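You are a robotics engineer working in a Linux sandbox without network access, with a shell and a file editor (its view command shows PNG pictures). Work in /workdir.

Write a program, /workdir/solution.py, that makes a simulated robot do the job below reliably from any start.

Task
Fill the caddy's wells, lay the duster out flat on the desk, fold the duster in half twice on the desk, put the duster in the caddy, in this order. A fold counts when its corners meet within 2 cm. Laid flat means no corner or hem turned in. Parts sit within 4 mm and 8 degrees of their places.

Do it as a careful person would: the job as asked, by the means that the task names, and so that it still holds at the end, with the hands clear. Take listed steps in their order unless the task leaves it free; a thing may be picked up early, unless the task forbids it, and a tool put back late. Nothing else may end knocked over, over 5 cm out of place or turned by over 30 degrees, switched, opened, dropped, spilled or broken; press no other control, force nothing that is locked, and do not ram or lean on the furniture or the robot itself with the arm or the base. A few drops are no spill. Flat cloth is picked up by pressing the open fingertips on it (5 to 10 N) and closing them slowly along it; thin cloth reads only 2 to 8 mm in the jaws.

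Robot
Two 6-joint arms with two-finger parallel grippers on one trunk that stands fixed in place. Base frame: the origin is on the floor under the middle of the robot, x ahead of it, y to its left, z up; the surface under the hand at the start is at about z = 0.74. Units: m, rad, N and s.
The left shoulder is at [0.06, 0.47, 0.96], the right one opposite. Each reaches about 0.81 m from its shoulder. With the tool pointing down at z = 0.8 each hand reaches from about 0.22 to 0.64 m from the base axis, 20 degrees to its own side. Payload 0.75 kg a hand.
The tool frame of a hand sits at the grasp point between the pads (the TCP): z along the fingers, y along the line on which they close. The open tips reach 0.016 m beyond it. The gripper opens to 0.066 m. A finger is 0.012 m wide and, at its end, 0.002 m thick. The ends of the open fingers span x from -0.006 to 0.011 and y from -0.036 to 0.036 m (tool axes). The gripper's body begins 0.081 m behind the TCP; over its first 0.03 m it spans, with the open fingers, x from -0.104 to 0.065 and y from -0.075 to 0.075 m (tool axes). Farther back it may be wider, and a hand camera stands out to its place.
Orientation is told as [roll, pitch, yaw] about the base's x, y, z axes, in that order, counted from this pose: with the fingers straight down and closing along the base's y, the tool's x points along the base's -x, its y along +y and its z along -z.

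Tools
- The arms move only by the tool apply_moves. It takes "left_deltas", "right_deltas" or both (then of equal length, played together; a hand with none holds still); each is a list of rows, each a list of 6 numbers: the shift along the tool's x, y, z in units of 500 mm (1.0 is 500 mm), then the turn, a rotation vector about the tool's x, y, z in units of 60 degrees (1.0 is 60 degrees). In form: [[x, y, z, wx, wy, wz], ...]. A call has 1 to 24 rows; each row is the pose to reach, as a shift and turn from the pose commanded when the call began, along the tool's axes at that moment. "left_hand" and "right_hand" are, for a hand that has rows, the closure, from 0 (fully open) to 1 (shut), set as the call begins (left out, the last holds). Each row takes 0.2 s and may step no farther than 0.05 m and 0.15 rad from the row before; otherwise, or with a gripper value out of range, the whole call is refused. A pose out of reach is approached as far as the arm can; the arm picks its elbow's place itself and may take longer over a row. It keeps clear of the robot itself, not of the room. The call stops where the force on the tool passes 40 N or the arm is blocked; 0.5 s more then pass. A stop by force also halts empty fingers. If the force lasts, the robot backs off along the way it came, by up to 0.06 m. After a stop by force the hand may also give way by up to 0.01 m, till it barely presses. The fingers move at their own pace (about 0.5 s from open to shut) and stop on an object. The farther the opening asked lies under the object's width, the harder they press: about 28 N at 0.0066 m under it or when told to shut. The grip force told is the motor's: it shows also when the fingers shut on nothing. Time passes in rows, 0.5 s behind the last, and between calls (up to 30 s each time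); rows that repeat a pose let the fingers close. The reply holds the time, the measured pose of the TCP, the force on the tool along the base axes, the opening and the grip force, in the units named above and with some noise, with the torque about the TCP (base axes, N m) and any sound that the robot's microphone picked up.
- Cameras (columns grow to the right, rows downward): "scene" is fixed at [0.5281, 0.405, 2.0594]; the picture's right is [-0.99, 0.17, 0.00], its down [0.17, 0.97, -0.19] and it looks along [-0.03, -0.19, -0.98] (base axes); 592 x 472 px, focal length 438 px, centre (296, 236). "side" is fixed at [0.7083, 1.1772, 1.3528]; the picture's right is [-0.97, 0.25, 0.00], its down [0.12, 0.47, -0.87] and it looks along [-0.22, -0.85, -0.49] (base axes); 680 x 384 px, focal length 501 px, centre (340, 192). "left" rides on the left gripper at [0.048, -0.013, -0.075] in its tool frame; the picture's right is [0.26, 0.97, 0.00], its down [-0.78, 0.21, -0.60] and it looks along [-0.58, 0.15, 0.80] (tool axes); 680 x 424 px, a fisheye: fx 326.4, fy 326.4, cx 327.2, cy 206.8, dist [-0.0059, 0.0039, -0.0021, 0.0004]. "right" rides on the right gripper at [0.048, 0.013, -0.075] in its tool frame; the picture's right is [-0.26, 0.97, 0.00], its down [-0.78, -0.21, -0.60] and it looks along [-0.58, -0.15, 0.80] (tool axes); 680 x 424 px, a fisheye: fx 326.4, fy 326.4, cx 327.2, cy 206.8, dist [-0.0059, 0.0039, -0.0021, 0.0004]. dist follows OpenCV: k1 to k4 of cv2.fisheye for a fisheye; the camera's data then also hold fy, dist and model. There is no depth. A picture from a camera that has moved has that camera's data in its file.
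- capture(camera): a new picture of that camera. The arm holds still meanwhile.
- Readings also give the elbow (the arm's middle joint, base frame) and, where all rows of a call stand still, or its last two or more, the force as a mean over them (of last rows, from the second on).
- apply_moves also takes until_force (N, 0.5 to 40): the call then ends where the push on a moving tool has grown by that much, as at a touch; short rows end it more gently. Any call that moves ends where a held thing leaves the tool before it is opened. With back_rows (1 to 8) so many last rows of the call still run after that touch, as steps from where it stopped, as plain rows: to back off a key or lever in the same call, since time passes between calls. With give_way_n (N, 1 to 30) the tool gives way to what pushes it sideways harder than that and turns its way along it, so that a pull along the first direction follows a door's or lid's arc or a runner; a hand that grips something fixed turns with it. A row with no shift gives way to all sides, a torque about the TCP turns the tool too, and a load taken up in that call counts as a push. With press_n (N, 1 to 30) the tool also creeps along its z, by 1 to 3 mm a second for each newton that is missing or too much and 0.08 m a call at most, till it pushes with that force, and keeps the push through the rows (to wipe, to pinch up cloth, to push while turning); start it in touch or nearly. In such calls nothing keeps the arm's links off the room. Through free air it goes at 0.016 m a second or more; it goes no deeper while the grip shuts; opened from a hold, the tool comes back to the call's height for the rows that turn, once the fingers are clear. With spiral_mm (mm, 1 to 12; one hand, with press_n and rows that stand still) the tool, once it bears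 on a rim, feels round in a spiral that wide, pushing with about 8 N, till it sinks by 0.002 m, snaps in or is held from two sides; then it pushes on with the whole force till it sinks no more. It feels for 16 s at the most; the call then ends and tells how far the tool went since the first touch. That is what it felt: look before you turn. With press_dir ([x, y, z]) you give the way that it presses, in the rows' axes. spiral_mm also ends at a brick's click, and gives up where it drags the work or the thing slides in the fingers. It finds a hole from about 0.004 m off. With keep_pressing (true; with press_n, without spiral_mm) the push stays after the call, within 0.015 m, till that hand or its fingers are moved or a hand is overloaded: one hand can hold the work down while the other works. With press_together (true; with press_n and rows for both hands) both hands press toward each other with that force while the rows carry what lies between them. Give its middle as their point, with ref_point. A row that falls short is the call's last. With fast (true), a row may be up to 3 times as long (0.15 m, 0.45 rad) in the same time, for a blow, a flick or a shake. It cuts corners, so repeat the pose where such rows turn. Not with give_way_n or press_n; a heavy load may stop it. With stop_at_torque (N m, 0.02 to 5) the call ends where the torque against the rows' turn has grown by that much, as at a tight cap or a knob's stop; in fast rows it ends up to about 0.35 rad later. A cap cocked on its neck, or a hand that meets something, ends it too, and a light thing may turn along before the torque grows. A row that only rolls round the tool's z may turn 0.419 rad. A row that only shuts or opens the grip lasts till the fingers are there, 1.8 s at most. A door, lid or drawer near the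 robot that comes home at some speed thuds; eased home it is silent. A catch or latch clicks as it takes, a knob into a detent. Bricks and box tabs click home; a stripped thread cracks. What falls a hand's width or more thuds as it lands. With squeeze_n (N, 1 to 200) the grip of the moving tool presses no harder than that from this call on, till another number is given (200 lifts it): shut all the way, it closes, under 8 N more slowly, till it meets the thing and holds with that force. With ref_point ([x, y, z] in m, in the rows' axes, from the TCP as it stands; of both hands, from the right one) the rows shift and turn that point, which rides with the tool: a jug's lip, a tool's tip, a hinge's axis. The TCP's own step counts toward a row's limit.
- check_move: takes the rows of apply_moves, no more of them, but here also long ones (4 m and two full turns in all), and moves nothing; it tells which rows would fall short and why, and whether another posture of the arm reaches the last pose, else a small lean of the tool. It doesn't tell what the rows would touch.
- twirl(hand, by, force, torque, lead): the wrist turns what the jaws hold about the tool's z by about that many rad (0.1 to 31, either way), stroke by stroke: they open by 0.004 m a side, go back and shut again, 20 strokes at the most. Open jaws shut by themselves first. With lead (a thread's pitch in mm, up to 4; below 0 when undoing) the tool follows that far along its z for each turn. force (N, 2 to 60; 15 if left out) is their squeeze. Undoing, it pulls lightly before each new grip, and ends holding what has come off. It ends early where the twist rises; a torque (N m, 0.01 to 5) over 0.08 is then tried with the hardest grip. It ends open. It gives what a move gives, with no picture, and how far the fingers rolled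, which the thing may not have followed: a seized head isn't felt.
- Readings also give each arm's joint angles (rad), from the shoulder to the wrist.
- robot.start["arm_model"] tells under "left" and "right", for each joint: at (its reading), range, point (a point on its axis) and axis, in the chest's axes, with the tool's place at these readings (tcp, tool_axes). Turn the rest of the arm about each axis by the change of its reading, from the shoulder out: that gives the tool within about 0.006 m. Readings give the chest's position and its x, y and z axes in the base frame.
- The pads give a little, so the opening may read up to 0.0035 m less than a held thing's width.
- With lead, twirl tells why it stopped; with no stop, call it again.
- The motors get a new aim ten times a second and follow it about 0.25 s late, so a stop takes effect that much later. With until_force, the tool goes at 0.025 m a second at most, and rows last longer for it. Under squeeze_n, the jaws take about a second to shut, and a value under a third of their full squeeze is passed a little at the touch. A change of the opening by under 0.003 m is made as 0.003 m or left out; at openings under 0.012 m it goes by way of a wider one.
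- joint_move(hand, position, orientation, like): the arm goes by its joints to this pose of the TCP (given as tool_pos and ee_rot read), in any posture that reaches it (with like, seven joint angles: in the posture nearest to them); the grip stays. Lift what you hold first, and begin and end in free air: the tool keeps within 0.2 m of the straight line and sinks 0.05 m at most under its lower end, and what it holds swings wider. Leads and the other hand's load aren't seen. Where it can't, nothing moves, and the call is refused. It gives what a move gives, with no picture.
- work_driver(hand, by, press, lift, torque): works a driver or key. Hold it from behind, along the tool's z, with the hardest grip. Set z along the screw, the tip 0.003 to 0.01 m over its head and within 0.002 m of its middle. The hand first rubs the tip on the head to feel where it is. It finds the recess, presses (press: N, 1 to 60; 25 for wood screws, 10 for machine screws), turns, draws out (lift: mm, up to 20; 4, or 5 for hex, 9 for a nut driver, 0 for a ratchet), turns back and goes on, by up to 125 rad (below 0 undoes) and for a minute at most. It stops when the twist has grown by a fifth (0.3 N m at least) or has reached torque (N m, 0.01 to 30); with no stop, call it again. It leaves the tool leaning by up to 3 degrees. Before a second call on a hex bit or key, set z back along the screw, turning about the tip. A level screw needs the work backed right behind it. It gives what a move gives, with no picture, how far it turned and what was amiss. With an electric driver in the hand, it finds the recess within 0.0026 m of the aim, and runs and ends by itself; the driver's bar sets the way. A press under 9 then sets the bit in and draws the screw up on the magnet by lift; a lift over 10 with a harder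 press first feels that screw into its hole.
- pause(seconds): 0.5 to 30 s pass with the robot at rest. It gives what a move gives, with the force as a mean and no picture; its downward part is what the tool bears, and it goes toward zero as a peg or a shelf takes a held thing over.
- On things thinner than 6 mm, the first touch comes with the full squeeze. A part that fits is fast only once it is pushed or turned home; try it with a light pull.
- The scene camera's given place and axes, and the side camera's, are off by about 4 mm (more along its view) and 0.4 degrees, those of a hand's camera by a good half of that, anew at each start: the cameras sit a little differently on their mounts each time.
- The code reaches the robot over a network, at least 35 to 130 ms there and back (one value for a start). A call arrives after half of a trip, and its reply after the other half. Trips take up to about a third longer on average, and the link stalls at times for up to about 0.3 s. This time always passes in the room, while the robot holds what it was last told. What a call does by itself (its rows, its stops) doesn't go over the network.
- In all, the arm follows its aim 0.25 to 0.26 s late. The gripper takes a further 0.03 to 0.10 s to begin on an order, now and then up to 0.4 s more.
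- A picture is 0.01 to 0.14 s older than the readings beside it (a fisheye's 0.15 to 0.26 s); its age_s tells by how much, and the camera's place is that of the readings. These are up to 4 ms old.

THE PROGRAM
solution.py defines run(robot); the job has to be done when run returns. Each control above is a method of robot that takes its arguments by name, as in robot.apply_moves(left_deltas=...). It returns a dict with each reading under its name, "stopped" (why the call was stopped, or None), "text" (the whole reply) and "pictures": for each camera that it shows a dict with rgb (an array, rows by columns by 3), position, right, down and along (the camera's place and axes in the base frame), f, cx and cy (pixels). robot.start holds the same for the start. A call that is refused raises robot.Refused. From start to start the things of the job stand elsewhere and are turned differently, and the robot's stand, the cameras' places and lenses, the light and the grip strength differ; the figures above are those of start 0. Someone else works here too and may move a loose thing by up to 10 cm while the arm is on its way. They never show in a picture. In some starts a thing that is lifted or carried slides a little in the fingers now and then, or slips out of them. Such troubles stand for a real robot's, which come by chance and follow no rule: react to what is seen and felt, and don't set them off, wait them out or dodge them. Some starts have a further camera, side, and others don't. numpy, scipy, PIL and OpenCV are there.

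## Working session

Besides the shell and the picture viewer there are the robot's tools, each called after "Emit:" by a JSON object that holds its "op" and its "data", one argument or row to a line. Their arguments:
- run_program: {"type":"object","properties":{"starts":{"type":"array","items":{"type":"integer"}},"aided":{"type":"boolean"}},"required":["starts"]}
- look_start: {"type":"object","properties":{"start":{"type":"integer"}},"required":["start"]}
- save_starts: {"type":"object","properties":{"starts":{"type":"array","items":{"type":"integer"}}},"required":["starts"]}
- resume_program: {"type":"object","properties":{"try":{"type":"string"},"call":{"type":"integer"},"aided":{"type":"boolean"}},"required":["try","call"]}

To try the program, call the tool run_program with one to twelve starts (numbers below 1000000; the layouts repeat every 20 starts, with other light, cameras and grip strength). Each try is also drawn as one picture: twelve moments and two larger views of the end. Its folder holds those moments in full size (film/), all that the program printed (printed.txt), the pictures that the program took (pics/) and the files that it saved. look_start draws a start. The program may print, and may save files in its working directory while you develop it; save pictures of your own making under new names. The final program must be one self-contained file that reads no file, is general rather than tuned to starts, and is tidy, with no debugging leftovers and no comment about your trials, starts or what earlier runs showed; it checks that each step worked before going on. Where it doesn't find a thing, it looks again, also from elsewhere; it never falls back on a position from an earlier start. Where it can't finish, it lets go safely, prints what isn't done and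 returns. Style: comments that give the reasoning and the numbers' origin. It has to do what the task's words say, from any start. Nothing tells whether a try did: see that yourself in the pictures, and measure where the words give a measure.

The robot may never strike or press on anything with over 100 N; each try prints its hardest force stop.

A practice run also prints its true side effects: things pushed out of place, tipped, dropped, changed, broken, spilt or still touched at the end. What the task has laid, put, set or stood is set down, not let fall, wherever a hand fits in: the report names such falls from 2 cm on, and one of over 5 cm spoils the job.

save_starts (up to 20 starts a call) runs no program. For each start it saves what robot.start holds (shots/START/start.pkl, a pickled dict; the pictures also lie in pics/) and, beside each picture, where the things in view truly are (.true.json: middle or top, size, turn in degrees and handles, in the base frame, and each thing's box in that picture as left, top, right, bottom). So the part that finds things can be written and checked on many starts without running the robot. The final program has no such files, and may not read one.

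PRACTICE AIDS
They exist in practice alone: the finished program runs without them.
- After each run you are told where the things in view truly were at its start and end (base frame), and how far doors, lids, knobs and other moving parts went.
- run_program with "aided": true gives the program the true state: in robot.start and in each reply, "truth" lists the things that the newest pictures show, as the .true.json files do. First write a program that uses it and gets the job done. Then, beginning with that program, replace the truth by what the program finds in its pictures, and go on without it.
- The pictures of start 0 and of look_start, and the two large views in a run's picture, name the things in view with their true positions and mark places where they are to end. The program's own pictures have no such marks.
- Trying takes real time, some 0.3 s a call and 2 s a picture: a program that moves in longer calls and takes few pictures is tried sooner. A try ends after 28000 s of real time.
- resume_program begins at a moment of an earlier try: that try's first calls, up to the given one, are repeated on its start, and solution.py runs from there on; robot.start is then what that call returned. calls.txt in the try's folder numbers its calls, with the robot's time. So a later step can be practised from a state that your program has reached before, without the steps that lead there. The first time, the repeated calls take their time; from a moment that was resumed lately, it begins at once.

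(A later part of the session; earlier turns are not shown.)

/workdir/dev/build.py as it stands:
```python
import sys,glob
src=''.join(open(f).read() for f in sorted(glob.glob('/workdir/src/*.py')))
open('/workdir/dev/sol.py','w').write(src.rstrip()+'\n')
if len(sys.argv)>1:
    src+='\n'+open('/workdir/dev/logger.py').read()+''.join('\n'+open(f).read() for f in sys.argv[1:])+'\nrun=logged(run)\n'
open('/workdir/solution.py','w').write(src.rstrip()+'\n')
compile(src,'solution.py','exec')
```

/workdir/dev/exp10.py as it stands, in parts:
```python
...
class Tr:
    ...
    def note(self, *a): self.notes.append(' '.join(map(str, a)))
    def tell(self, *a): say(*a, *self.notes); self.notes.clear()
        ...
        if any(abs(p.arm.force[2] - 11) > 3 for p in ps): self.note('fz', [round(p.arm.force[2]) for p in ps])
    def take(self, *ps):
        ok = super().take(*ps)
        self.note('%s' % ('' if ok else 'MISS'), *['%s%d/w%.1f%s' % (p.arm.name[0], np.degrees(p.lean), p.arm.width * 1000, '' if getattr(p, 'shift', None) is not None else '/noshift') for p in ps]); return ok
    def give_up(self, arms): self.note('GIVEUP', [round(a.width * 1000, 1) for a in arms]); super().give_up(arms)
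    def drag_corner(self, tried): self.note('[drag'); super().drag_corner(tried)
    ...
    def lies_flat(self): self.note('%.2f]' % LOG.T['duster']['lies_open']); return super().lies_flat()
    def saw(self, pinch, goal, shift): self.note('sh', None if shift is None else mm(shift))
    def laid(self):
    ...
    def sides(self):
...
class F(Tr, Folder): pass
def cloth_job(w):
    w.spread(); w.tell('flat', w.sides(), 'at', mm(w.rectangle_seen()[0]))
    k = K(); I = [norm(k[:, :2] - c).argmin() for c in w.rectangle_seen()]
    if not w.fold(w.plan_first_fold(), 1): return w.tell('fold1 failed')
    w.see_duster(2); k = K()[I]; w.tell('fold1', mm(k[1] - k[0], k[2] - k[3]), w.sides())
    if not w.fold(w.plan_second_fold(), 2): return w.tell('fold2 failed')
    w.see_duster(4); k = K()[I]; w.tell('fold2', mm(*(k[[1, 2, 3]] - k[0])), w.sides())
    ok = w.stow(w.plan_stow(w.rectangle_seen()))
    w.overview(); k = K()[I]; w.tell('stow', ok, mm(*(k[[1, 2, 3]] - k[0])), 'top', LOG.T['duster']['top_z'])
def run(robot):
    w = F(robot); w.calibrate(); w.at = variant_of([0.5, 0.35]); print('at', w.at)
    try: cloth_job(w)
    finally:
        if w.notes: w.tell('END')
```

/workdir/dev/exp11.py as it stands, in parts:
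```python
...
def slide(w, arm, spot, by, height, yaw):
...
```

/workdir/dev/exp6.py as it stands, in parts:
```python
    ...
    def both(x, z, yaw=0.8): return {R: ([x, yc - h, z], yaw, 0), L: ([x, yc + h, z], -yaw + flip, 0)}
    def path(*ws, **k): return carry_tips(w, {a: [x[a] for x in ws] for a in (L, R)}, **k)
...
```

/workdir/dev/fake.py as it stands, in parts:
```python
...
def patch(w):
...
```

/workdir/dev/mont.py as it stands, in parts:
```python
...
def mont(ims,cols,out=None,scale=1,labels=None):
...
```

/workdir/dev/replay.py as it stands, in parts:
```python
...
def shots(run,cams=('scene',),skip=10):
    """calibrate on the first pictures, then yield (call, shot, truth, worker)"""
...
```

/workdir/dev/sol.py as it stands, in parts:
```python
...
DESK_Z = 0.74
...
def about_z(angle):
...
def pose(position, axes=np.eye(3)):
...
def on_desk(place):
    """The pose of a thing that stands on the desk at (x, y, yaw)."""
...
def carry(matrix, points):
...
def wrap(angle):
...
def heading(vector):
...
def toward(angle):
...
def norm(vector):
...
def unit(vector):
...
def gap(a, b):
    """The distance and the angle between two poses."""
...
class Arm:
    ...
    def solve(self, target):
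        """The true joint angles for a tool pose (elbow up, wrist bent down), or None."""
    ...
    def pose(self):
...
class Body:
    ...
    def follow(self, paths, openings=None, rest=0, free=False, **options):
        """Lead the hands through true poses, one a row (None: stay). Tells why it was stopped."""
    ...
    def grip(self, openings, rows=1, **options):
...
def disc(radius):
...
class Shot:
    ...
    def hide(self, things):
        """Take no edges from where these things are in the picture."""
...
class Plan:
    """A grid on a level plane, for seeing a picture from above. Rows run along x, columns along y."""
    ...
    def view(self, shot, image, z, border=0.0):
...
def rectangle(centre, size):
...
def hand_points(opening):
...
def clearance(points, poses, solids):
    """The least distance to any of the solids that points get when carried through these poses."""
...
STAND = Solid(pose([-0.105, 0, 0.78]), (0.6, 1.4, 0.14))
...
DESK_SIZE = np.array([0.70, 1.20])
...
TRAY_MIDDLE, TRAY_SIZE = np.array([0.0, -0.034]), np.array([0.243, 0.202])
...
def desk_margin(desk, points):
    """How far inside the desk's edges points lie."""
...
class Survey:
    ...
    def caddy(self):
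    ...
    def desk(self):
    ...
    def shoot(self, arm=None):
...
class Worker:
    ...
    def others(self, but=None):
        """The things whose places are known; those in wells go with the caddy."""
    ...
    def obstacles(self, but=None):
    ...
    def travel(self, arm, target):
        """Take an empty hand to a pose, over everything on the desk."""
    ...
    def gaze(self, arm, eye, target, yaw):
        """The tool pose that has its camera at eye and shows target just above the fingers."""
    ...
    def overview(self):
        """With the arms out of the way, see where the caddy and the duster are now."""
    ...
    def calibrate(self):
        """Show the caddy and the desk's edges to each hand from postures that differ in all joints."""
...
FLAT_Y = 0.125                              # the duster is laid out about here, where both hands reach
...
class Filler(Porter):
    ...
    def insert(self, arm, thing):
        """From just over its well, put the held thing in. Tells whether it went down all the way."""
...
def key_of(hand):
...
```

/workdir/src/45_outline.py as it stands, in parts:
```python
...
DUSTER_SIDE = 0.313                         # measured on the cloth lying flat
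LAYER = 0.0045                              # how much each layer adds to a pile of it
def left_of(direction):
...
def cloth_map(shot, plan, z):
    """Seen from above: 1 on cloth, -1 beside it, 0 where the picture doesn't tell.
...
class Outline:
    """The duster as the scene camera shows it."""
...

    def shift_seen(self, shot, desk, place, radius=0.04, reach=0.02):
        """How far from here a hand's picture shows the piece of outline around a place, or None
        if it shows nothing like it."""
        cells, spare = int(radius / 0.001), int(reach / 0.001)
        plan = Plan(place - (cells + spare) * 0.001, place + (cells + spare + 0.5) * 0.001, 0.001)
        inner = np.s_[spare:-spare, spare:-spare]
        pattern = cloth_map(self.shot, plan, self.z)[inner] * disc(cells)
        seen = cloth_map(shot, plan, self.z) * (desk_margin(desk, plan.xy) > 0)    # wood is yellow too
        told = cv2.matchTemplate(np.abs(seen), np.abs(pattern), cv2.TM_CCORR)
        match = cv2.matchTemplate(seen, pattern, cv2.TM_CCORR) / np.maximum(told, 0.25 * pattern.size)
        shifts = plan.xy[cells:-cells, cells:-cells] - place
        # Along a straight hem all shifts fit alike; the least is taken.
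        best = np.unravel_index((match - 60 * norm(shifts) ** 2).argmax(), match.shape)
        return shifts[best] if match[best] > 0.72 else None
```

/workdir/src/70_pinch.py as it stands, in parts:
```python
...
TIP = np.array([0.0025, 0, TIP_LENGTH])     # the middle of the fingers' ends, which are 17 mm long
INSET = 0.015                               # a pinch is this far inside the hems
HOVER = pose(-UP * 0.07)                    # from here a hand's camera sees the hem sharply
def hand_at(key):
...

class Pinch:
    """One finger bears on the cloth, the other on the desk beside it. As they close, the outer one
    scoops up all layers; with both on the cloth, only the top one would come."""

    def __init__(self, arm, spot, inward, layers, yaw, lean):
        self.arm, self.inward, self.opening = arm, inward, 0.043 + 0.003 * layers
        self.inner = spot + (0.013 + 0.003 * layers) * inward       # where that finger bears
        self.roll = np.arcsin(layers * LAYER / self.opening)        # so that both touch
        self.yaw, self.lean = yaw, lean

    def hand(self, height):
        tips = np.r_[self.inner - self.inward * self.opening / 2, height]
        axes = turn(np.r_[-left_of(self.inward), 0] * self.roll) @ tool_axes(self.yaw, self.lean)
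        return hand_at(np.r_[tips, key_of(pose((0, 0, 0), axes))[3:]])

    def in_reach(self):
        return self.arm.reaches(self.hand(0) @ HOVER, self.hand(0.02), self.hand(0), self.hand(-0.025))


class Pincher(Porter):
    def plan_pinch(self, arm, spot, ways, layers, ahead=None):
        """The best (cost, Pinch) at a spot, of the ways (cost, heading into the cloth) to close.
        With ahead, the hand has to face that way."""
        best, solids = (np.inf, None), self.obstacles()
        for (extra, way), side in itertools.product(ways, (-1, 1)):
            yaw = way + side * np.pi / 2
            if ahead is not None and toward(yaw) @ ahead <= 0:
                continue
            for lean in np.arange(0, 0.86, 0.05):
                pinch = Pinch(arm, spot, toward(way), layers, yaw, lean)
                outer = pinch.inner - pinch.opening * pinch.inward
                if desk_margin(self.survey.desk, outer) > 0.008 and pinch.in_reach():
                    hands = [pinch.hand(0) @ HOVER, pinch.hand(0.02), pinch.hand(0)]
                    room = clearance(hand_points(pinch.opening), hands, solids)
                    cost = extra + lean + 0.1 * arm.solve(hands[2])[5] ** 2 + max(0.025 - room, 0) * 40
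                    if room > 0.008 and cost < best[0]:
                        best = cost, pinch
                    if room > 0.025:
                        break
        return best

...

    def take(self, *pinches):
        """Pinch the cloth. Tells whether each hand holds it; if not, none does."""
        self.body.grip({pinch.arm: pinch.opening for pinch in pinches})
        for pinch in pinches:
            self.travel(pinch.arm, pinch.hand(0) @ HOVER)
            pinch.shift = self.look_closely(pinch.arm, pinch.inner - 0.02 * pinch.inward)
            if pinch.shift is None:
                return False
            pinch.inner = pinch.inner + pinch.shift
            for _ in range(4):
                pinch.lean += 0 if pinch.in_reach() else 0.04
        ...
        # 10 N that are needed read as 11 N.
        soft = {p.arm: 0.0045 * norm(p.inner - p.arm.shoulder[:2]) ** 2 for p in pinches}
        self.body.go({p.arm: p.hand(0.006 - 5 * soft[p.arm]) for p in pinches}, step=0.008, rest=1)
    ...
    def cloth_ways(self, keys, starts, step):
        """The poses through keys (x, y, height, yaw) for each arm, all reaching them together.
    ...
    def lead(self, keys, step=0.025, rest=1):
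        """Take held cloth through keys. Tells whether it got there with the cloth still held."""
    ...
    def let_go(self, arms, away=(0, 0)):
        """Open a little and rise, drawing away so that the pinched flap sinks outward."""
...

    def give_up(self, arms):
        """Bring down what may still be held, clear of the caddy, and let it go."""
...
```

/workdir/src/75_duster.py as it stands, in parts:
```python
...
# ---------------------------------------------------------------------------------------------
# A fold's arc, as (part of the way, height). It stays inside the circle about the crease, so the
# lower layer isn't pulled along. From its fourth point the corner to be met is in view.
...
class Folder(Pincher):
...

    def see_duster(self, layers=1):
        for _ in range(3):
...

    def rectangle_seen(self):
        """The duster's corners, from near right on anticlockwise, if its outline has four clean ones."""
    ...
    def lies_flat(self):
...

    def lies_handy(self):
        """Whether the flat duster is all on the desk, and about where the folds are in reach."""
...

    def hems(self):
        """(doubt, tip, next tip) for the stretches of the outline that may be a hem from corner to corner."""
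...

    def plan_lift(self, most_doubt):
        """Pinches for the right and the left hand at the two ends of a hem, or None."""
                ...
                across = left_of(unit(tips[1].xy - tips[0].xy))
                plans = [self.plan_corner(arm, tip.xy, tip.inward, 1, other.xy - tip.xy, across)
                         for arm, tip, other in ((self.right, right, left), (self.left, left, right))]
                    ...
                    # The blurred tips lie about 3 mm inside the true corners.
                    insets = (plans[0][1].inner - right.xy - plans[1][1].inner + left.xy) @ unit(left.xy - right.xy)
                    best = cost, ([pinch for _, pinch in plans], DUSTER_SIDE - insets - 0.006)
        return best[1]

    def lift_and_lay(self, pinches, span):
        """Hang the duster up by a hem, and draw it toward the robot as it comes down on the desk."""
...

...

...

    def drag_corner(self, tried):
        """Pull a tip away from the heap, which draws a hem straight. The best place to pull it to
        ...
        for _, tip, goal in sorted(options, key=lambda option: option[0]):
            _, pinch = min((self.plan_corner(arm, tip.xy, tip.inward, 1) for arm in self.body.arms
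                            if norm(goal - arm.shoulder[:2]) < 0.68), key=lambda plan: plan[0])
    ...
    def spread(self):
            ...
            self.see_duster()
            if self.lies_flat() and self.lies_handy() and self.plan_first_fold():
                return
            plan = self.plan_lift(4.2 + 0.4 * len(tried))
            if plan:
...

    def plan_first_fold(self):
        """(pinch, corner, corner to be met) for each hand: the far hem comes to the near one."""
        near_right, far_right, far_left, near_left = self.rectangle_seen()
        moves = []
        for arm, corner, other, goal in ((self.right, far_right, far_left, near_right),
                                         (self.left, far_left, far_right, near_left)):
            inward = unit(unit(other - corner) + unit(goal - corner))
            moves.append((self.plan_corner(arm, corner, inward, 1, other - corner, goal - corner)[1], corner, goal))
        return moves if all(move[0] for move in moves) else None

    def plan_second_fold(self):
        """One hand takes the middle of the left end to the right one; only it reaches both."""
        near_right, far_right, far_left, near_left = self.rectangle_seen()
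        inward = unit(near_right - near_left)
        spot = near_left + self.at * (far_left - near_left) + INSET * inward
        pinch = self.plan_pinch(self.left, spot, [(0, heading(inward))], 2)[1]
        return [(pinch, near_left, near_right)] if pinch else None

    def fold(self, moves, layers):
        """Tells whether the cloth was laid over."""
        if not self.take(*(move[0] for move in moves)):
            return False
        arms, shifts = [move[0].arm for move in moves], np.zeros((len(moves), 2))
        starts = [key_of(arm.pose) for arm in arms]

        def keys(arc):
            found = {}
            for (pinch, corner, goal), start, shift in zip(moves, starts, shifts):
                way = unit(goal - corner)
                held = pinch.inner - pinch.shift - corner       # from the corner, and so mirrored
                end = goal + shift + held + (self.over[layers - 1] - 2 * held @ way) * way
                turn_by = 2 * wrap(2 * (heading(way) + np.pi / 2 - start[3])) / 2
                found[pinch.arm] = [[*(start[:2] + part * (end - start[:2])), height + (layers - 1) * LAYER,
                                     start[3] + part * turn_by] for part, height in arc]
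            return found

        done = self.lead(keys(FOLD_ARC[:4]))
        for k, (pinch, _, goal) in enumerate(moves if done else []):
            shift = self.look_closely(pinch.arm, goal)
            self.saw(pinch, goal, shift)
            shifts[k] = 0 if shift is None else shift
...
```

Emit:
{"op": "resume_program", "data": {
  "try": "014_start77",
  "call": 108,
  "aided": true
}}

```text
start 77: the program ran to its end; ended at 297 s after 153 calls; force stops 0; side effects: none; picture: runs/015_start77/film.png
truly, at the start (base frame, m): caddy middle [0.672, -0.3, 0.76], turned -30.0 degrees; polish bottle middle [0.451, -0.355, 0.797], turned 84.0 degrees; pot brush middle [0.386, -0.222, 0.776], turned 171.0 degrees; pumice block middle [0.361, -0.353, 0.775], turned 14.0 degrees; dry sponge middle [0.325, -0.127, 0.782], turned -92.0 degrees; duster middle [0.38, 0.298, 0.762], its own corners [[0.5, 0.239, 0.757], [0.471, 0.332, 0.743], [0.297, 0.296, 0.744], [0.324, 0.173, 0.757]], 28% lying open; desk top [0.549, 0.04, 0.74], turned 90.0 degrees; caddy top [0.655, -0.329, 0.745], turned -30.0 degrees
truly, at the end (base frame, m): caddy middle [0.672, -0.3, 0.76], turned -30.0 degrees; polish bottle middle [0.451, -0.355, 0.797], turned 84.0 degrees; pot brush middle [0.386, -0.222, 0.776], turned 171.0 degrees; pumice block middle [0.361, -0.353, 0.775], turned 14.0 degrees; dry sponge middle [0.325, -0.127, 0.782], turned -92.0 degrees; duster middle [0.361, 0.119, 0.747], its own corners [[0.3, 0.28, 0.756], [0.307, 0.281, 0.743], [0.281, -0.027, 0.743], [0.266, -0.028, 0.743]], 51% lying open; desk top [0.549, 0.04, 0.74], turned 90.0 degrees; caddy top [0.655, -0.329, 0.745], turned -30.0 degrees
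r (15,0) 0.003 z 6.3 7.4 f 4 7 4 moved (14,5) low..top (14,-2) (14,0)
r (-15,0) 0.003 z 7.3 8.4 f 3 4 -3 moved (-13,-1) low..top (-15,3) (-14,1)
r (0,15) 0.003 z 7.1 7.2 f 4 5 4 moved (3,14) low..top (2,3) (1,4)
r (0,-15) 0.003 z 7.3 8.9 f 4 5 -4 moved (1,-13) low..top (2,-12) (2,-12)
r (15,0) 0.008 z 6.0 6.1 f 3 7 6 moved (11,1) low..top (11,0) (11,1)
r (-15,0) 0.008 z 6.1 6.9 f 4 8 -3 moved (-12,2) low..top (-12,6) (-11,5)
r (0,15) 0.008 z 5.4 6.2 f 4 10 5 moved (3,13) low..top (3,4) (2,4)
r (0,-15) 0.008 z 5.9 6.8 f 4 9 -1 moved (1,-13) low..top (2,-12) (3,-12)
l (15,0) 0.003 z 7.6 7.9 f 4 8 6 moved (15,-2) low..top (15,1) (15,2)
l (-15,0) 0.003 z 7.8 8.4 f 3 8 -1 moved (-12,-2) low..top (-14,-2) (-15,-4)
l (0,15) 0.003 z 7.8 8.4 f 4 8 -1 moved (2,14) low..top (3,14) (2,15)
l (0,-15) 0.003 z 8.7 8.6 f 4 7 6 moved (2,-15) low..top (2,-7) (3,-6)
l (15,0) 0.008 z 6.8 7.1 f 2 17 13 moved (15,-4) low..top (15,0) (16,1)
l (-15,0) 0.008 z 6.8 7.3 f 4 17 3 moved (-11,-2) low..top (-12,-2) (-13,-3)
l (0,15) 0.008 z 6.9 7.4 f 4 17 2 moved (2,10) low..top (2,11) (2,10)
l (0,-15) 0.008 z 6.8 7.1 f 4 17 13 moved (4,-14) low..top (6,-7) (6,-5)
```

```bash
cd /workdir && cat > dev/t_fold.py <<'E'
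import sys; sys.path.insert(0,'/workdir/dev')
from replay import *
def mm(*vs): return ' '.join('(%s)' % ','.join('%d' % round(x * 1000) for x in v) for v in vs)
for run in sys.argv[1:]:
  ev=[]
  for i,shot,T,w in shots(run,('scene','left','right')):
    ev.append((i,shot.arm and shot.arm.name,np.array(T['duster']['own_corners']),T['duster']['lies_open'],{a.name:(sol.key_of(a.pose),a.width) for a in w.body.arms}))
  f=max(k for k,e in enumerate(ev) if e[1] is None and e[3]>.96)
  K=ev[f][2]; c=sol.rectangle((.45,.125),.313); I=[sol.norm(K[:,:2]-x).argmin() for x in c]
  for arm,lo,top in (('right',I[0],I[1]),('left',I[3],I[2])):
    flat,mid,laid,after=ev[f],ev[f+3],ev[f+5],ev[f+8]
    tip=laid[4][arm][0]; t3=tip[:3]+[0,0,.74]; m3=mid[4][arm][0][:3]+[0,0,.74]
    print(run[9:],arm[0],'w%.1f'%(laid[4][arm][1]*1000),'low moved',mm(*((e[2][lo]-K[lo])[:2] for e in (mid,laid,after))),'flap',mm(mid[2][top]-m3,laid[2][top]-t3,after[2][top]-t3),'err',mm((after[2][top]-after[2][lo])[:2]),'yaw %d'%np.degrees(tip[3]),'h %d'%(tip[2]*1000))
E
python3 dev/t_fold.py 014_start{60,66,71,77,80,86,91}
```

```text
60 r w2.7 low moved (8,7) (3,13) (2,16) flap (-7,7,12) (-9,4,12) (-60,-19,-13) err (-20,3) yaw 153 h 15
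60 l w3.4 low moved (24,12) (21,7) (22,8) flap (-1,5,0) (0,6,-1) (-44,26,-2) err (-10,5) yaw -115 h 10
66 r w2.3 low moved (11,-4) (4,-4) (-10,-1) flap (0,15,-3) (-11,9,-5) (-51,-27,-11) err (-9,-1) yaw 160 h 15
66 l w4.0 low moved (25,2) (26,0) (31,3) flap (-1,6,-1) (-1,6,-1) (-23,10,15) err (-3,-5) yaw -87 h 6
71 r w2.9 low moved (2,8) (-23,10) (-28,9) flap (-10,5,-8) (-11,2,-8) (-89,-40,-10) err (-26,-11) yaw 161 h 17
71 l w2.9 low moved (38,11) (37,4) (49,-4) flap (-7,7,3) (-6,6,3) (-26,1,-8) err (-34,-9) yaw -86 h 11
77 r w2.2 low moved (18,-3) (1,1) (-3,1) flap (-6,5,-1) (-7,5,-1) (-63,-22,-12) err (-14,-2) yaw 140 h 14
77 l w4.0 low moved (17,2) (21,2) (30,3) flap (-4,16,-2) (-5,15,-1) (-25,14,11) err (-5,-4) yaw -83 h 7
80 r w2.9 low moved (-6,3) (-17,1) (-18,2) flap (-4,3,-6) (-4,3,-6) (-64,-28,-15) err (-19,0) yaw 153 h 24
80 l w2.2 low moved (32,2) (27,0) (27,-1) flap (-4,-3,6) (-4,-1,6) (-42,16,-7) err (-6,-7) yaw -115 h 14
86 r w2.3 low moved (13,-9) (6,-7) (11,-3) flap (-3,2,-2) (-4,2,-2) (-38,-14,-3) err (-1,2) yaw 129 h 11
86 l w2.3 low moved (20,2) (22,2) (27,3) flap (-2,-8,12) (-5,-8,11) (-16,6,5) err (6,-14) yaw -116 h 8
91 r w2.6 low moved (-13,4) (-30,1) (-45,-3) flap (-8,3,-11) (-10,3,-10) (-3,4,32) err (66,38) yaw 156 h 16
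91 l w2.4 low moved (30,4) (29,-3) (15,-12) flap (-4,7,14) (-2,7,13) (-59,2,-1) err (-10,-7) yaw -111 h 9
```

```bash
cd /workdir && cat > dev/zoom.py <<'E'
import sys,cv2; sys.path.insert(0,'/workdir/dev')
from mont import mont
x0,y0,x1,y1,cols=map(int,sys.argv[1:6]); sc=float(sys.argv[6]); fs=sys.argv[7:]
mont([cv2.resize(cv2.imread(f)[y0:y1,x0:x1],None,fx=sc,fy=sc,interpolation=cv2.INTER_CUBIC) for f in fs],cols,'/workdir/a.png',1,[f.split('start')[-1].replace('/pics/',' ')[:-4] for f in fs])
E
python3 dev/zoom.py 230 50 430 230 4 1.9 runs/014_start66/pics/{183_left,186_left,182_right,187_right}.png runs/014_start77/pics/{114_left,116_left,113_right,117_right}.png runs/014_start86/pics/{162_left,164_left,161_right,165_right}.png && echo ok
```

```text
ok
```

View /workdir/a.png

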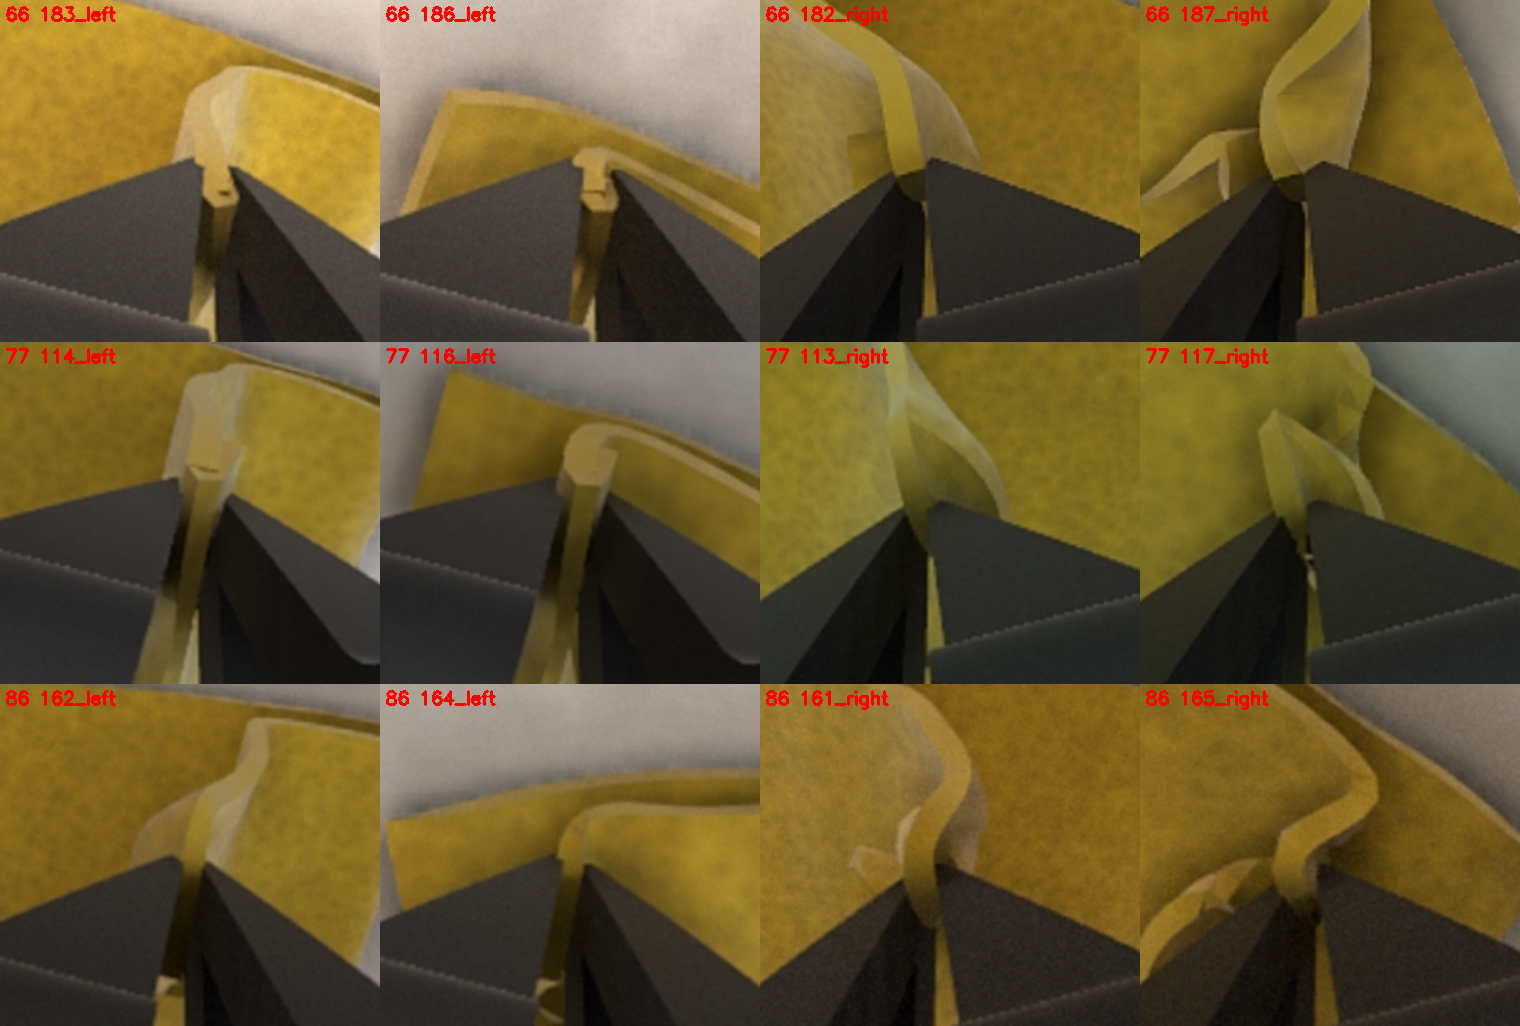

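```bash
cd /workdir && python3 - <<'E'
def sub(f,a,b):
    s=open(f).read(); assert a in s,(f,a); open(f,'w').write(s.replace(a,b))
def cut(f,a,b,new):
    s=open(f).read(); i=s.index(a); j=s.index(b,i) if b else len(s); open(f,'w').write(s[:i]+new+s[j:])
f='src/45_outline.py'
cut(f,'    def shift_seen(',None,'''    def shift_seen(self, shot, desk, place, guess=(0, 0), reach=0.02):
        """How far from here a hand's picture shows the piece of outline around a place, or None
        if it shows nothing like it within reach of the guess."""
        cells, spare = 35, int(reach / 0.001)
        here, there = (Plan(middle - half * 0.001, middle + (half + 0.5) * 0.001, 0.001)
                       for middle, half in ((place, cells), (place + guess, cells + spare)))
        pattern = cloth_map(self.shot, here, self.z) * disc(cells)
        seen = cloth_map(shot, there, self.z) * (desk_margin(desk, there.xy) > 0)   # wood is yellow too
        told = cv2.matchTemplate(np.abs(seen), np.abs(pattern), cv2.TM_CCORR)
        match = cv2.matchTemplate(seen, pattern, cv2.TM_CCORR) / np.maximum(told, 0.25 * pattern.size)
        shifts = there.xy[cells:-cells, cells:-cells] - place
        # Along a straight hem all shifts fit alike; the one nearest to the guess is taken.
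        best = np.unravel_index((match - 0.024 * (norm(shifts - guess) / reach) ** 2).argmax(), match.shape)
        return shifts[best] if match[best] > 0.72 else None


''')
f='src/70_pinch.py'
cut(f,'class Pinch:','    def hand(self','''class Pinch:
    """One finger bears on the cloth, the other on the desk beside it. As they close, the inner one
    draws all layers against the outer one, and they buckle up between the pads."""
    DEPTHS = {1: 0.028, 2: 0.032, 4: 0.042}     # of the inner finger from the edge, by layers

    def __init__(self, arm, edge, inward, layers, yaw, lean):
        self.arm, self.edge, self.inward, self.yaw, self.lean = arm, edge, inward, yaw, lean
        self.depth = self.DEPTHS[layers]
        self.opening = self.depth + 0.011
        self.roll = np.arcsin(layers * LAYER / self.opening)        # so that both touch
        self.shift = np.zeros(2)            # from the scene camera's cloth to the hand camera's

''')
sub(f,"tips = np.r_[self.inner - self.inward * self.opening / 2, height]","tips = np.r_[self.edge + self.shift + self.inward * (self.depth - self.opening / 2), height]")
cut(f,'    def plan_pinch(','    def take(','''    def plan_pinch(self, arm, ways, layers, ahead=None):
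        """The best (cost, Pinch) of the ways (cost, point on the edge, direction into the cloth).
        With ahead, the hand has to face that way."""
        best, solids = (np.inf, None), self.obstacles()
        for (extra, edge, inward), side in itertools.product(ways, (-1, 1)):
            yaw = heading(inward) + side * np.pi / 2
            if ahead is not None and toward(yaw) @ ahead <= 0:
                continue
            if desk_margin(self.survey.desk, edge - 0.011 * inward) < 0.006:
                continue
            for lean in np.arange(0, 0.76, 0.05):
                pinch = Pinch(arm, edge, inward, layers, yaw, lean)
                if pinch.in_reach():
                    hands = [pinch.hand(0) @ HOVER, pinch.hand(0.02), pinch.hand(0)]
                    room = clearance(hand_points(pinch.opening), hands, solids)
                    cost = extra + lean + 0.1 * arm.solve(hands[2])[5] ** 2 + max(0.025 - room, 0) * 40
                    if room > 0.008 and cost < best[0]:
                        best = cost, pinch
                    if room > 0.025:
                        break
        return best

    def plan_corner(self, arm, tip, ahead=None, best_way=None):
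        """A corner can be taken from any side between its two hems' normals."""
        ways = []
        for angle in heading(tip.inward) + np.linspace(-np.pi / 4, np.pi / 4, 5):
            along = left_of(toward(angle))
            cost = 0.5 * abs(wrap(angle - heading(tip.inward if best_way is None else best_way)))
            ways.append((cost, tip.xy + along * (along @ tip.inward) * np.sqrt(2) * INSET, toward(angle)))
        return self.plan_pinch(arm, ways, 1, ahead)

    def look_closely(self, arm, place, *search):
        """How far the outline at a place is from where the scene camera saw it, as this hand has it."""
        shot = self.survey.shoot(arm)
        shot.hide(self.others())
        return self.cloth.shift_seen(shot, self.survey.desk, place, *search)

''')
sub(f,'''            pinch.shift = self.look_closely(pinch.arm, pinch.inner - 0.02 * pinch.inward)
            if pinch.shift is None:
                return False
            pinch.inner = pinch.inner + pinch.shift
''','''            shift = self.look_closely(pinch.arm, pinch.edge + 0.008 * pinch.inward)
            if shift is None:
                return False
            pinch.shift = shift
''')
sub(f,"norm(p.inner - p.arm","norm(p.edge - p.arm")
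sub(f,"# a pinch is this far inside the hems","# a pinch's middle is this far from a corner")
f='src/75_duster.py'
cut(f,"# A fold's arc","    def see_duster",'''# The end of a fold's arc, as (way still to go, height). It stays inside the circle about the
# crease, so the lower layer isn't pulled along. From its first point the corner to be met is in view.
FOLD_END = ((0.07, 0.09), (0.025, 0.05), (0, 0.022), (0, 0.008))


class Folder(Pincher):
    over, aside, at, sweep = (0.0, 0.0), (0.0, 0.0), 0.5, 0.015

    @property
    def near_x(self):
        """The flat duster's near hem, with room before it for a finger on the desk, and for a hand."""
        return max(self.survey.desk[0] - DESK_SIZE[0] / 2 + 0.035, 0.3)

''')
sub(f,"plans = [self.plan_corner(arm, tip.xy, tip.inward, 1, other.xy - tip.xy, across)","plans = [self.plan_corner(arm, tip, other.xy - tip.xy, across)")
sub(f,'''                    insets = (plans[0][1].inner - right.xy - plans[1][1].inner + left.xy) @ unit(left.xy - right.xy)
                    best = cost, ([pinch for _, pinch in plans], DUSTER_SIDE - insets - 0.006)
''','''                    held = [pinch.edge + pinch.depth * pinch.inward for _, pinch in plans]
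                    insets = (held[0] - right.xy - held[1] + left.xy) @ unit(left.xy - right.xy)
                    best = cost, ([pinch for _, pinch in plans], DUSTER_SIDE - insets - 0.006)
''')
sub(f,"self.plan_corner(arm, tip.xy, tip.inward, 1) for arm","self.plan_corner(arm, tip) for arm")
cut(f,"    def plan_first_fold",None,'''    def plan_first_fold(self):
        """(pinch, corner, corner to be met) for each hand: the near hem goes to the far one."""
        near_right, far_right, far_left, near_left = self.rectangle_seen()
        moves = []
        for arm, corner, other, goal in ((self.right, near_right, near_left, far_right),
                                         (self.left, near_left, near_right, far_left)):
            way = (0, corner + INSET * unit(other - corner), unit(goal - corner))
            moves.append((self.plan_pinch(arm, [way], 1, other - corner)[1], corner, goal))
        return moves if all(move[0] for move in moves) else None

    def plan_second_fold(self):
        """One hand takes the middle of the left end to the right one; only it reaches both."""
        near_right, far_right, far_left, near_left = self.rectangle_seen()
        way = (0, far_left + self.at * (near_left - far_left), unit(far_right + near_right - far_left - near_left))
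        pinch = self.plan_pinch(self.left, [way], 2)[1]
        return [(pinch, far_left, far_right)] if pinch else None

    def fold(self, moves, layers):
        """Tells whether the cloth was laid over."""
        arms = [move[0].arm for move in moves]
        if layers == 1:     # the far hem is out of reach: lifting high draws it 0.15 m nearer
            rise, drawn, watchers = ((0.005, 0.03), (0.02, 0.12), (0.04, 0.19)), 0.15, arms
        else:               # the closing fingers draw the cloth by half their opening
            rise, drawn, watchers = ((0.008, 0.03), (0.05, 0.09), (0.125, 0.115)), 0.02, [self.right]
            goal = np.r_[moves[0][2], DESK_Z]
            self.travel(self.right, self.gaze(self.right, goal + [-0.04, -0.1, 0.19], goal, np.pi / 2))
        if not self.take(*(move[0] for move in moves)):
            return False
        starts = [key_of(arm.pose) for arm in arms]
        shifts = [-drawn * pinch.inward for pinch, _, _ in moves]

        def keys(first, last):
            found = {}
            for (pinch, corner, goal), start, shift in zip(moves, starts, shifts):
                way = pinch.inward
                end = (goal + shift + (pinch.edge - corner) + (self.over[layers - 1] - pinch.depth) * way
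                       + self.aside[layers - 1] * left_of(way))
                marks = [(start[:2] + gone * way, height) for gone, height in first]
                marks += [(end - to_go * way, height) for to_go, height in last]
                found[pinch.arm] = [[*xy, height + (layers - 1) * LAYER, start[3]] for xy, height in marks]
            return found

        done = self.lead(keys(rise, FOLD_END[:1]), rest=2)
        for k, arm in enumerate(watchers if done else []):
            shift = self.look_closely(arm, moves[k][2], shifts[k], 0.045)
            self.saw(shifts[k], shift)
            shifts[k] = shifts[k] if shift is None else shift
        if done and self.lead(keys((), FOLD_END[1:]), 0.015):
            self.laid()
            self.let_go(arms, self.sweep * moves[0][0].inward)
            return True
        self.give_up(arms)
        return False

    def saw(self, *args):
        pass

    def laid(self):
        pass

    stow_at = 0.35

    def plan_stow(self):
        """The right hand takes all four layers by the right hems. It lets the opposite edge down in
        the tray and draws the hems away from it, along one of the tray's axes."""
        arm, corners = self.right, self.rectangle_seen()
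        inward = left_of(unit(corners[1] - corners[0]))
        _, pinch = self.plan_pinch(arm, [(0, corners[1] + self.stow_at * (corners[0] - corners[1]), inward)], 4)
        if pinch is None:
            return None
        best, solids = (np.inf, None), self.others() + [STAND]
        middle = carry(on_desk(self.survey.caddy), [*TRAY_MIDDLE, 0])[:2]
        for way in self.survey.caddy[2] + np.arange(4) * np.pi / 2:
            spin = way - heading(inward)
            yaw = key_of(pinch.hand(0))[3] + spin
            end = middle + about_z(spin)[:2, :2] @ (pinch.edge + pinch.depth * inward - corners.mean(0))
            keys = [[*(end + toward(way) * along), height, yaw]
                    for along, height in ((0.1, 0.19), (0.1, 0.14), (0.06, 0.09), (0.015, 0.04), (0, 0.025))]
            start = hand_at(np.r_[keys[0], 0, 0])
            ways = self.cloth_ways({arm: keys}, {arm: start}, 0.02)
            if ways:
                room = clearance(hand_points(0.04), ways[arm][3:], solids)
                last = ways[arm][-1]
                cost = np.arccos(-last[2, 2]) + 0.3 * np.arccos(-ways[arm][2][2, 2]) + max(0.03 - room, 0) * 40 + 0.1 * arm.solve(last)[5] ** 2
                if room > 0.008 and cost < best[0] and abs(wrap(yaw - heading(end - arm.shoulder[:2]))) < 2.6:
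                    best = cost, (pinch, keys, way)
        return best[1]

    def stow(self, plan):
        pinch, keys, way = plan
        arm = pinch.arm
        if not self.take(pinch):
            return False
        x, y, _, yaw = key_of(arm.pose)[:4]
        inward = 0.04 * pinch.inward
        high = 0.29                         # its lower edge then passes over the bottle
        if self.lead({arm: [[x, y, 0.03, yaw], [*([x, y] + inward), 0.12, yaw], [*([x, y] + inward), high, yaw],
                            [*keys[0][:2], high, keys[0][3]], keys[0]]}, 0.03, rest=3):
            self.laid()
            if self.lead({arm: keys[1:]}, 0.015):
                self.laid()
                self.let_go([arm])
                return True
        self.give_up([arm])
        return False


''')
f='dev/exp10.py'
cut(f,"    def take(","    def give_up",'''    def take(self, *ps):
        ok = super().take(*ps)
        self.note('%s' % ('' if ok else 'MISS'), *['%s%d/w%.1f' % (p.arm.name[0], np.degrees(p.lean), p.arm.width * 1000) for p in ps]); return ok
''')
sub(f,"def saw(self, pinch, goal, shift): self.note('sh', None if shift is None else mm(shift))","def saw(self, guess, shift): self.note('sh', None if shift is None else mm(shift - guess))")
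cut(f,"def cloth_job",None,'''def cloth_job(w):
    w.spread(); w.tell('flat', 'at', mm(w.rectangle_seen()[0]))
    k = K(); I = [norm(k[:, :2] - c).argmin() for c in w.rectangle_seen()]
    if not w.fold(w.plan_first_fold(), 1): return w.tell('fold1 failed')
    w.see_duster(2); k = K()[I]; w.tell('fold1', mm(k[0] - k[1], k[3] - k[2]), w.sides())
    if not w.fold(w.plan_second_fold(), 2): return w.tell('fold2 failed')
    w.see_duster(4); k = K()[I]; w.tell('fold2', mm(*(k[[0, 3, 2]] - k[1])), w.sides())
    ok = w.stow(w.plan_stow())
    w.overview(); k = K()[I]; w.tell('stow', ok, mm(*(k[[0, 3, 2]] - k[1])), 'top', LOG.T['duster']['top_z'])
def run(robot):
    w = F(robot); w.calibrate()
    try: cloth_job(w)
    finally:
        if w.notes: w.tell('END')
''')
E
python3 dev/build.py dev/exp10.py; cat dev/fake.py; cat > dev/t_dry2.py <<'E'
from fake import *
for run in sys.argv[1:]:
    for i,shot,T,w0 in shots(run):
        if sol.gap(w0.left.pose,sol.pose([.13,.23,1.08]))[0]>.06: continue
        w=sol.Folder.__new__(sol.Folder); w.__dict__=dict(w0.__dict__); w.cloth=sol.Outline(shot); op=T['duster']['lies_open']; patch(w)
        w.look_closely=lambda arm,place,guess=np.zeros(2),reach=0: guess+0.001
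        c=w.rectangle_seen()
        if w.lies_flat(): print(i,'fold1',w.plan_first_fold() and w.fold(w.plan_first_fold(),1), sol.key_of(w.right.pose))
        elif c is not None and .45<op<.55: print(i,'fold2',w.fold(w.plan_second_fold(),2), sol.key_of(w.left.pose))
        elif c is not None and i>100 and op<.3: p=w.plan_stow(); print(i,'stow',p and w.stow(p), sol.key_of(w.right.pose))
        elif w.plan_lift(4.2): print(i,'lift',w.lift_and_lay(*w.plan_lift(4.2)))
        else: t=[]; w.drag_corner(t); print(i,'drag',t,sol.key_of(w.left.pose))
E
cd dev; python3 t_dry2.py 014_start77 014_start66
```

```text
# a kinematic stand-in robot, to catch exceptions and unreachable poses without the simulator
from replay import *
from scipy.spatial.transform import Rotation
def patch(w):
    b=w.body
    def play(commands,openings=None,**k):
        for a,rows in commands.items():
            a.aim_joints=rows[-1]; a.aim=a.forward(rows[-1]); a.joints=getattr(a,'goal_joints',rows[-1]); a.read=a.forward(a.joints); a.force=np.array([0,0,11.])
            if openings and a in openings: a.width=max(openings[a],.003)
    def swing(a,t): play({a:a.commands([t])})
    b.play=play; b.swing=swing; w.look_closely=lambda *a: np.zeros(2); w.give_up=lambda a: print('GIVEUP')
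31 drag [array([0.379, 0.2  ])] [ 0.369 -0.04   0.098 -0.041 -0.034 -0.021]Traceback (most recent call last):
  File "/workdir/dev/t_dry2.py", line 9, in <module>
    elif c is not None and .45<op<.55: print(i,'fold2',w.fold(w.plan_second_fold(),2), sol.key_of(w.left.pose))
                                                       ~~~~~~^^^^^^^^^^^^^^^^^^^^^^^^
  File "/workdir/dev/sol.py", line 1992, in fold
    self.travel(self.right, self.gaze(self.right, goal + [-0.04, -0.1, 0.19], goal, np.pi / 2))
    ~~~~~~~~~~~^^^^^^^^^^^^^^^^^^^^^^^^^^^^^^^^^^^^^^^^^^^^^^^^^^^^^^^^^^^^^^^^^^^^^^^^^^^^^^^^
  File "/workdir/dev/sol.py", line 1120, in travel
    self.body.swing(arm, target if over is None else over)
    ~~~~~~~~~~~~~~~^^^^^^^^^^^^^^^^^^^^^^^^^^^^^^^^^^^^^^^
  File "/workdir/dev/fake.py", line 10, in swing
    def swing(a,t): play({a:a.commands([t])})
                            ~~~~~~~~~~^^^^^
  File "/workdir/dev/sol.py", line 223, in commands
    raise Trouble(f"the {self.name} arm can't reach {target[:3, 3].round(2)}")
sol.Trouble: the right arm can't reach [0.5  0.18 0.87]
```

```bash
cd /workdir && cat > dev/t_fold2.py <<'E'
import sys; sys.path.insert(0,'/workdir/dev')
from replay import *
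def mm(*vs): return ' '.join('(%s)' % ','.join('%d' % round(x * 1000) for x in v) for v in vs)
for run in sys.argv[1:]:
  ev=[]
  for i,shot,T,w in shots(run,('scene','left','right')):
    ev.append((i,shot.arm and shot.arm.name,np.array(T['duster']['own_corners']),T['duster']['lies_open'],{a.name:(sol.key_of(a.pose),a.width) for a in w.body.arms}))
  f=max(k for k,e in enumerate(ev) if e[1] is None and e[3]>.96)
  K=ev[f][2]; c=sol.rectangle((.45,.125),.313); I=[sol.norm(K[:,:2]-x).argmin() for x in c]
  half,mid,laid,after=ev[f+8],ev[f+10],ev[f+11],ev[f+14]; K=half[2]
  tip=laid[4]['left'][0]; t3=tip[:3]+[0,0,.74]; lo=I[0]
  print(run[9:],'w%.1f'%(laid[4]['left'][1]*1000),'low moved',mm(*((e[2][lo]-K[lo])[:2] for e in (mid,laid,after))),'corners-tip laid',mm(*(laid[2][I[2:]]-t3)),'after',mm(*(after[2][I[2:]]-t3)),'low-tip',mm((after[2][lo]-t3)[:2]),'yaw %d'%np.degrees(tip[3]),'h %d'%(tip[2]*1000))
E
python3 dev/t_fold2.py 014_start{60,66,77,80,86,91}
```

```text
60 w10.3 low moved (-1,14) (-1,13) (1,23) corners-tip laid (-54,-6,24) (-47,-2,11) after (-59,-17,0) (-49,7,8) low-tip (-57,-19) yaw -9 h 15
66 w6.3 low moved (1,20) (0,17) (2,25) corners-tip laid (-57,-3,43) (-27,34,35) after (-74,-22,-9) (-71,-11,6) low-tip (-62,2) yaw -7 h 16
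77 w10.0 low moved (0,17) (-1,13) (-1,23) corners-tip laid (-71,3,30) (-51,36,16) after (-76,-25,-4) (-69,-15,10) low-tip (-67,2) yaw -3 h 18
80 w6.8 low moved (5,21) (4,15) (6,24) corners-tip laid (-79,-3,23) (-45,52,19) after (-84,-7,-13) (-81,2,1) low-tip (-60,19) yaw -13 h 20
86 w8.1 low moved (-2,14) (-2,10) (-2,18) corners-tip laid (-32,-1,31) (-41,28,6) after (-43,-31,-5) (-53,-12,14) low-tip (-67,-10) yaw -8 h 20
91 w4.9 low moved (2,17) (1,11) (2,22) corners-tip laid (-74,-8,34) (-65,-2,28) after (-87,-1,6) (-76,12,10) low-tip (-71,2) yaw -12 h 17
```

```bash
cd /workdir && cat > dev/ed.py <<'E'
def sub(f,a,b):
    s=open(f).read(); assert a in s,(f,a); open(f,'w').write(s.replace(a,b))
def cut(f,a,b,new):
    s=open(f).read(); i=s.index(a); j=s.index(b,i) if b else len(s); open(f,'w').write(s[:i]+new+s[j:])
E
python3 - <<'E'
from dev.ed import *
f='src/75_duster.py'
cut(f,"    def plan_first_fold","    def saw(",'''    def plan_first_fold(self):
        """For each hand, a pinch on the near hem and the point of the far one that it is to meet."""
        near_right, far_right, far_left, near_left = self.rectangle_seen()
        moves = []
        for arm, corner, other, goal in ((self.right, near_right, near_left, far_right),
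                                         (self.left, near_left, near_right, far_left)):
            inset = INSET * unit(other - corner)
            moves.append((self.plan_pinch(arm, [(0, corner + inset, unit(goal - corner))], 1, inset)[1], goal + inset))
        return moves if all(pinch for pinch, _ in moves) else None

    def plan_second_fold(self):
        """One hand takes the middle of the left end to the right one; only it reaches both."""
        near_right, far_right, far_left, near_left = self.rectangle_seen()
        edge, goal = far_left + self.at * (near_left - far_left), far_right + self.at * (near_right - far_right)
        pinch = self.plan_pinch(self.left, [(0, edge, unit(goal - edge))], 2)[1]
        return [(pinch, goal)] if pinch else None

    def fold(self, moves, layers):
        """Tells whether the cloth was laid over."""
        pinches, goals = zip(*moves)
        arms = [pinch.arm for pinch in pinches]
        if not self.take(*pinches):
            return False
        if layers == 1:     # the far hem is out of reach: lifting high draws it 0.15 m nearer
            rise, drawn = ((0.005, 0.03), (0.02, 0.12), (0.04, 0.19)), 0.15
        else:               # the closing fingers have drawn the cloth by half their opening
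            rise, drawn = ((0.008, 0.03), (0.05, 0.09), (0.125, 0.115)), 0.018
        starts = [key_of(arm.pose) for arm in arms]
        shifts = [-drawn * pinch.inward for pinch in pinches]

        def keys(first, last):
            found = {}
            for pinch, goal, start, shift in zip(pinches, goals, starts, shifts):
                way = pinch.inward
                end = (goal + shift + (self.over[layers - 1] - pinch.depth) * way
                       + self.aside[layers - 1] * left_of(way))
                marks = [(start[:2] + gone * way, height) for gone, height in first]
                marks += [(end - to_go * way, height) for to_go, height in last]
                found[pinch.arm] = [[*xy, height + (layers - 1) * 2 * LAYER, start[3]] for xy, height in marks]
            return found

        done = self.lead(keys(rise, FOLD_END[:1]), rest=2)
        for k, arm in enumerate(arms if done else []):
            shift = self.look_closely(arm, goals[k], shifts[k], 0.045)
            self.saw(shifts[k], shift)
            shifts[k] = shifts[k] if shift is None else shift
        if done and self.lead(keys((), FOLD_END[1:]), 0.015):
            self.laid()
            self.let_go(arms, self.sweep * pinches[0].inward)
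            return True
        self.give_up(arms)
        return False

''')
E
python3 dev/build.py dev/exp10.py; cd dev; sed -i 's/elif c is not None and .45<op<.55/elif c is not None and i>100 and .45<op<.55/' t_dry2.py; python3 t_dry2.py 014_start77 014_start66
```

```text
31 drag [array([0.379, 0.2  ])] [ 0.369 -0.04   0.098 -0.041 -0.034 -0.021]
44 lift None
63 lift None
83 fold1 None [ 0.132 -0.232  0.325  2.196  0.005 -0.   ]
108 fold2 True [ 0.346 -0.004  0.107 -0.058  0.     0.   ]
129 stow True [ 0.656 -0.375  0.115 -0.516  0.013 -0.079]
145 stow None [ 0.619 -0.242  0.24   1.052  0.109 -0.26 ]
150 stow None [ 0.668 -0.404  0.027  1.052  0.012 -0.089]Traceback (most recent call last):
  File "/workdir/dev/t_dry2.py", line 12, in <module>
    else: t=[]; w.drag_corner(t); print(i,'drag',t,sol.key_of(w.left.pose))
                ~~~~~~~~~~~~~^^^
  File "/workdir/dev/sol.py", line 1952, in drag_corner
    raise Trouble("no hand can take hold of the duster")
sol.Trouble: no hand can take hold of the duster
```

```bash
cd /workdir && python3 - <<'E'
from dev.ed import *
f='src/75_duster.py'
sub(f,"+ 0.035, 0.3)","+ 0.035, 0.315)")
cut(f,"    def lies_handy","    def hems",'''    def slide(self, goal, layers):
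        """Draw the duster's middle to a goal with a fingertip. Cloth clings to cloth more than to
        the desk, so all layers come along. A pull in line with the middle doesn't turn it."""
        by, points = goal - self.cloth.middle, self.cloth.points
        spot = points[np.argmax(unit(points - self.cloth.middle) @ by)] - 0.035 * unit(by)
        for arm in sorted(self.body.arms, key=lambda arm: norm(spot + by / 2 - arm.shoulder[:2])):
            yaw, low = heading(spot - arm.shoulder[:2]), layers * LAYER - 0.006
            keys = [[*spot, 0.06, yaw], [*spot, low, yaw], [*(spot + by), low, yaw], [*(spot + by), 0.06, yaw]]
            ways = self.cloth_ways({arm: keys}, {arm: hand_at(np.r_[keys[0], 0, 0])}, 0.01)
            if ways and clearance(hand_points(0), ways[arm], self.obstacles()) > 0.008:
                self.body.grip({arm: 0})
                self.travel(arm, ways[arm][0])
                self.body.follow(ways)
                return True
        return False

''')
sub(f,'''            if self.lies_flat() and self.lies_handy() and self.plan_first_fold():
                return
''','''            if self.lies_flat():
                goal = np.array([self.near_x + DUSTER_SIDE / 2, FLAT_Y])
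                if desk_margin(self.survey.desk, self.rectangle_seen()).min() > 0 and self.plan_first_fold():
                    return
                if norm(goal - self.cloth.middle) > 0.012 and self.slide(goal, 1):
                    continue
''')
f='dev/exp10.py'
sub(f,"    def lift_and_lay","    def slide(self, goal, n): self.note('[slide', mm(goal - self.cloth.middle)); return super().slide(goal, n)\n    def lift_and_lay")
E
python3 dev/build.py dev/exp10.py
```

```text
(no output)
```

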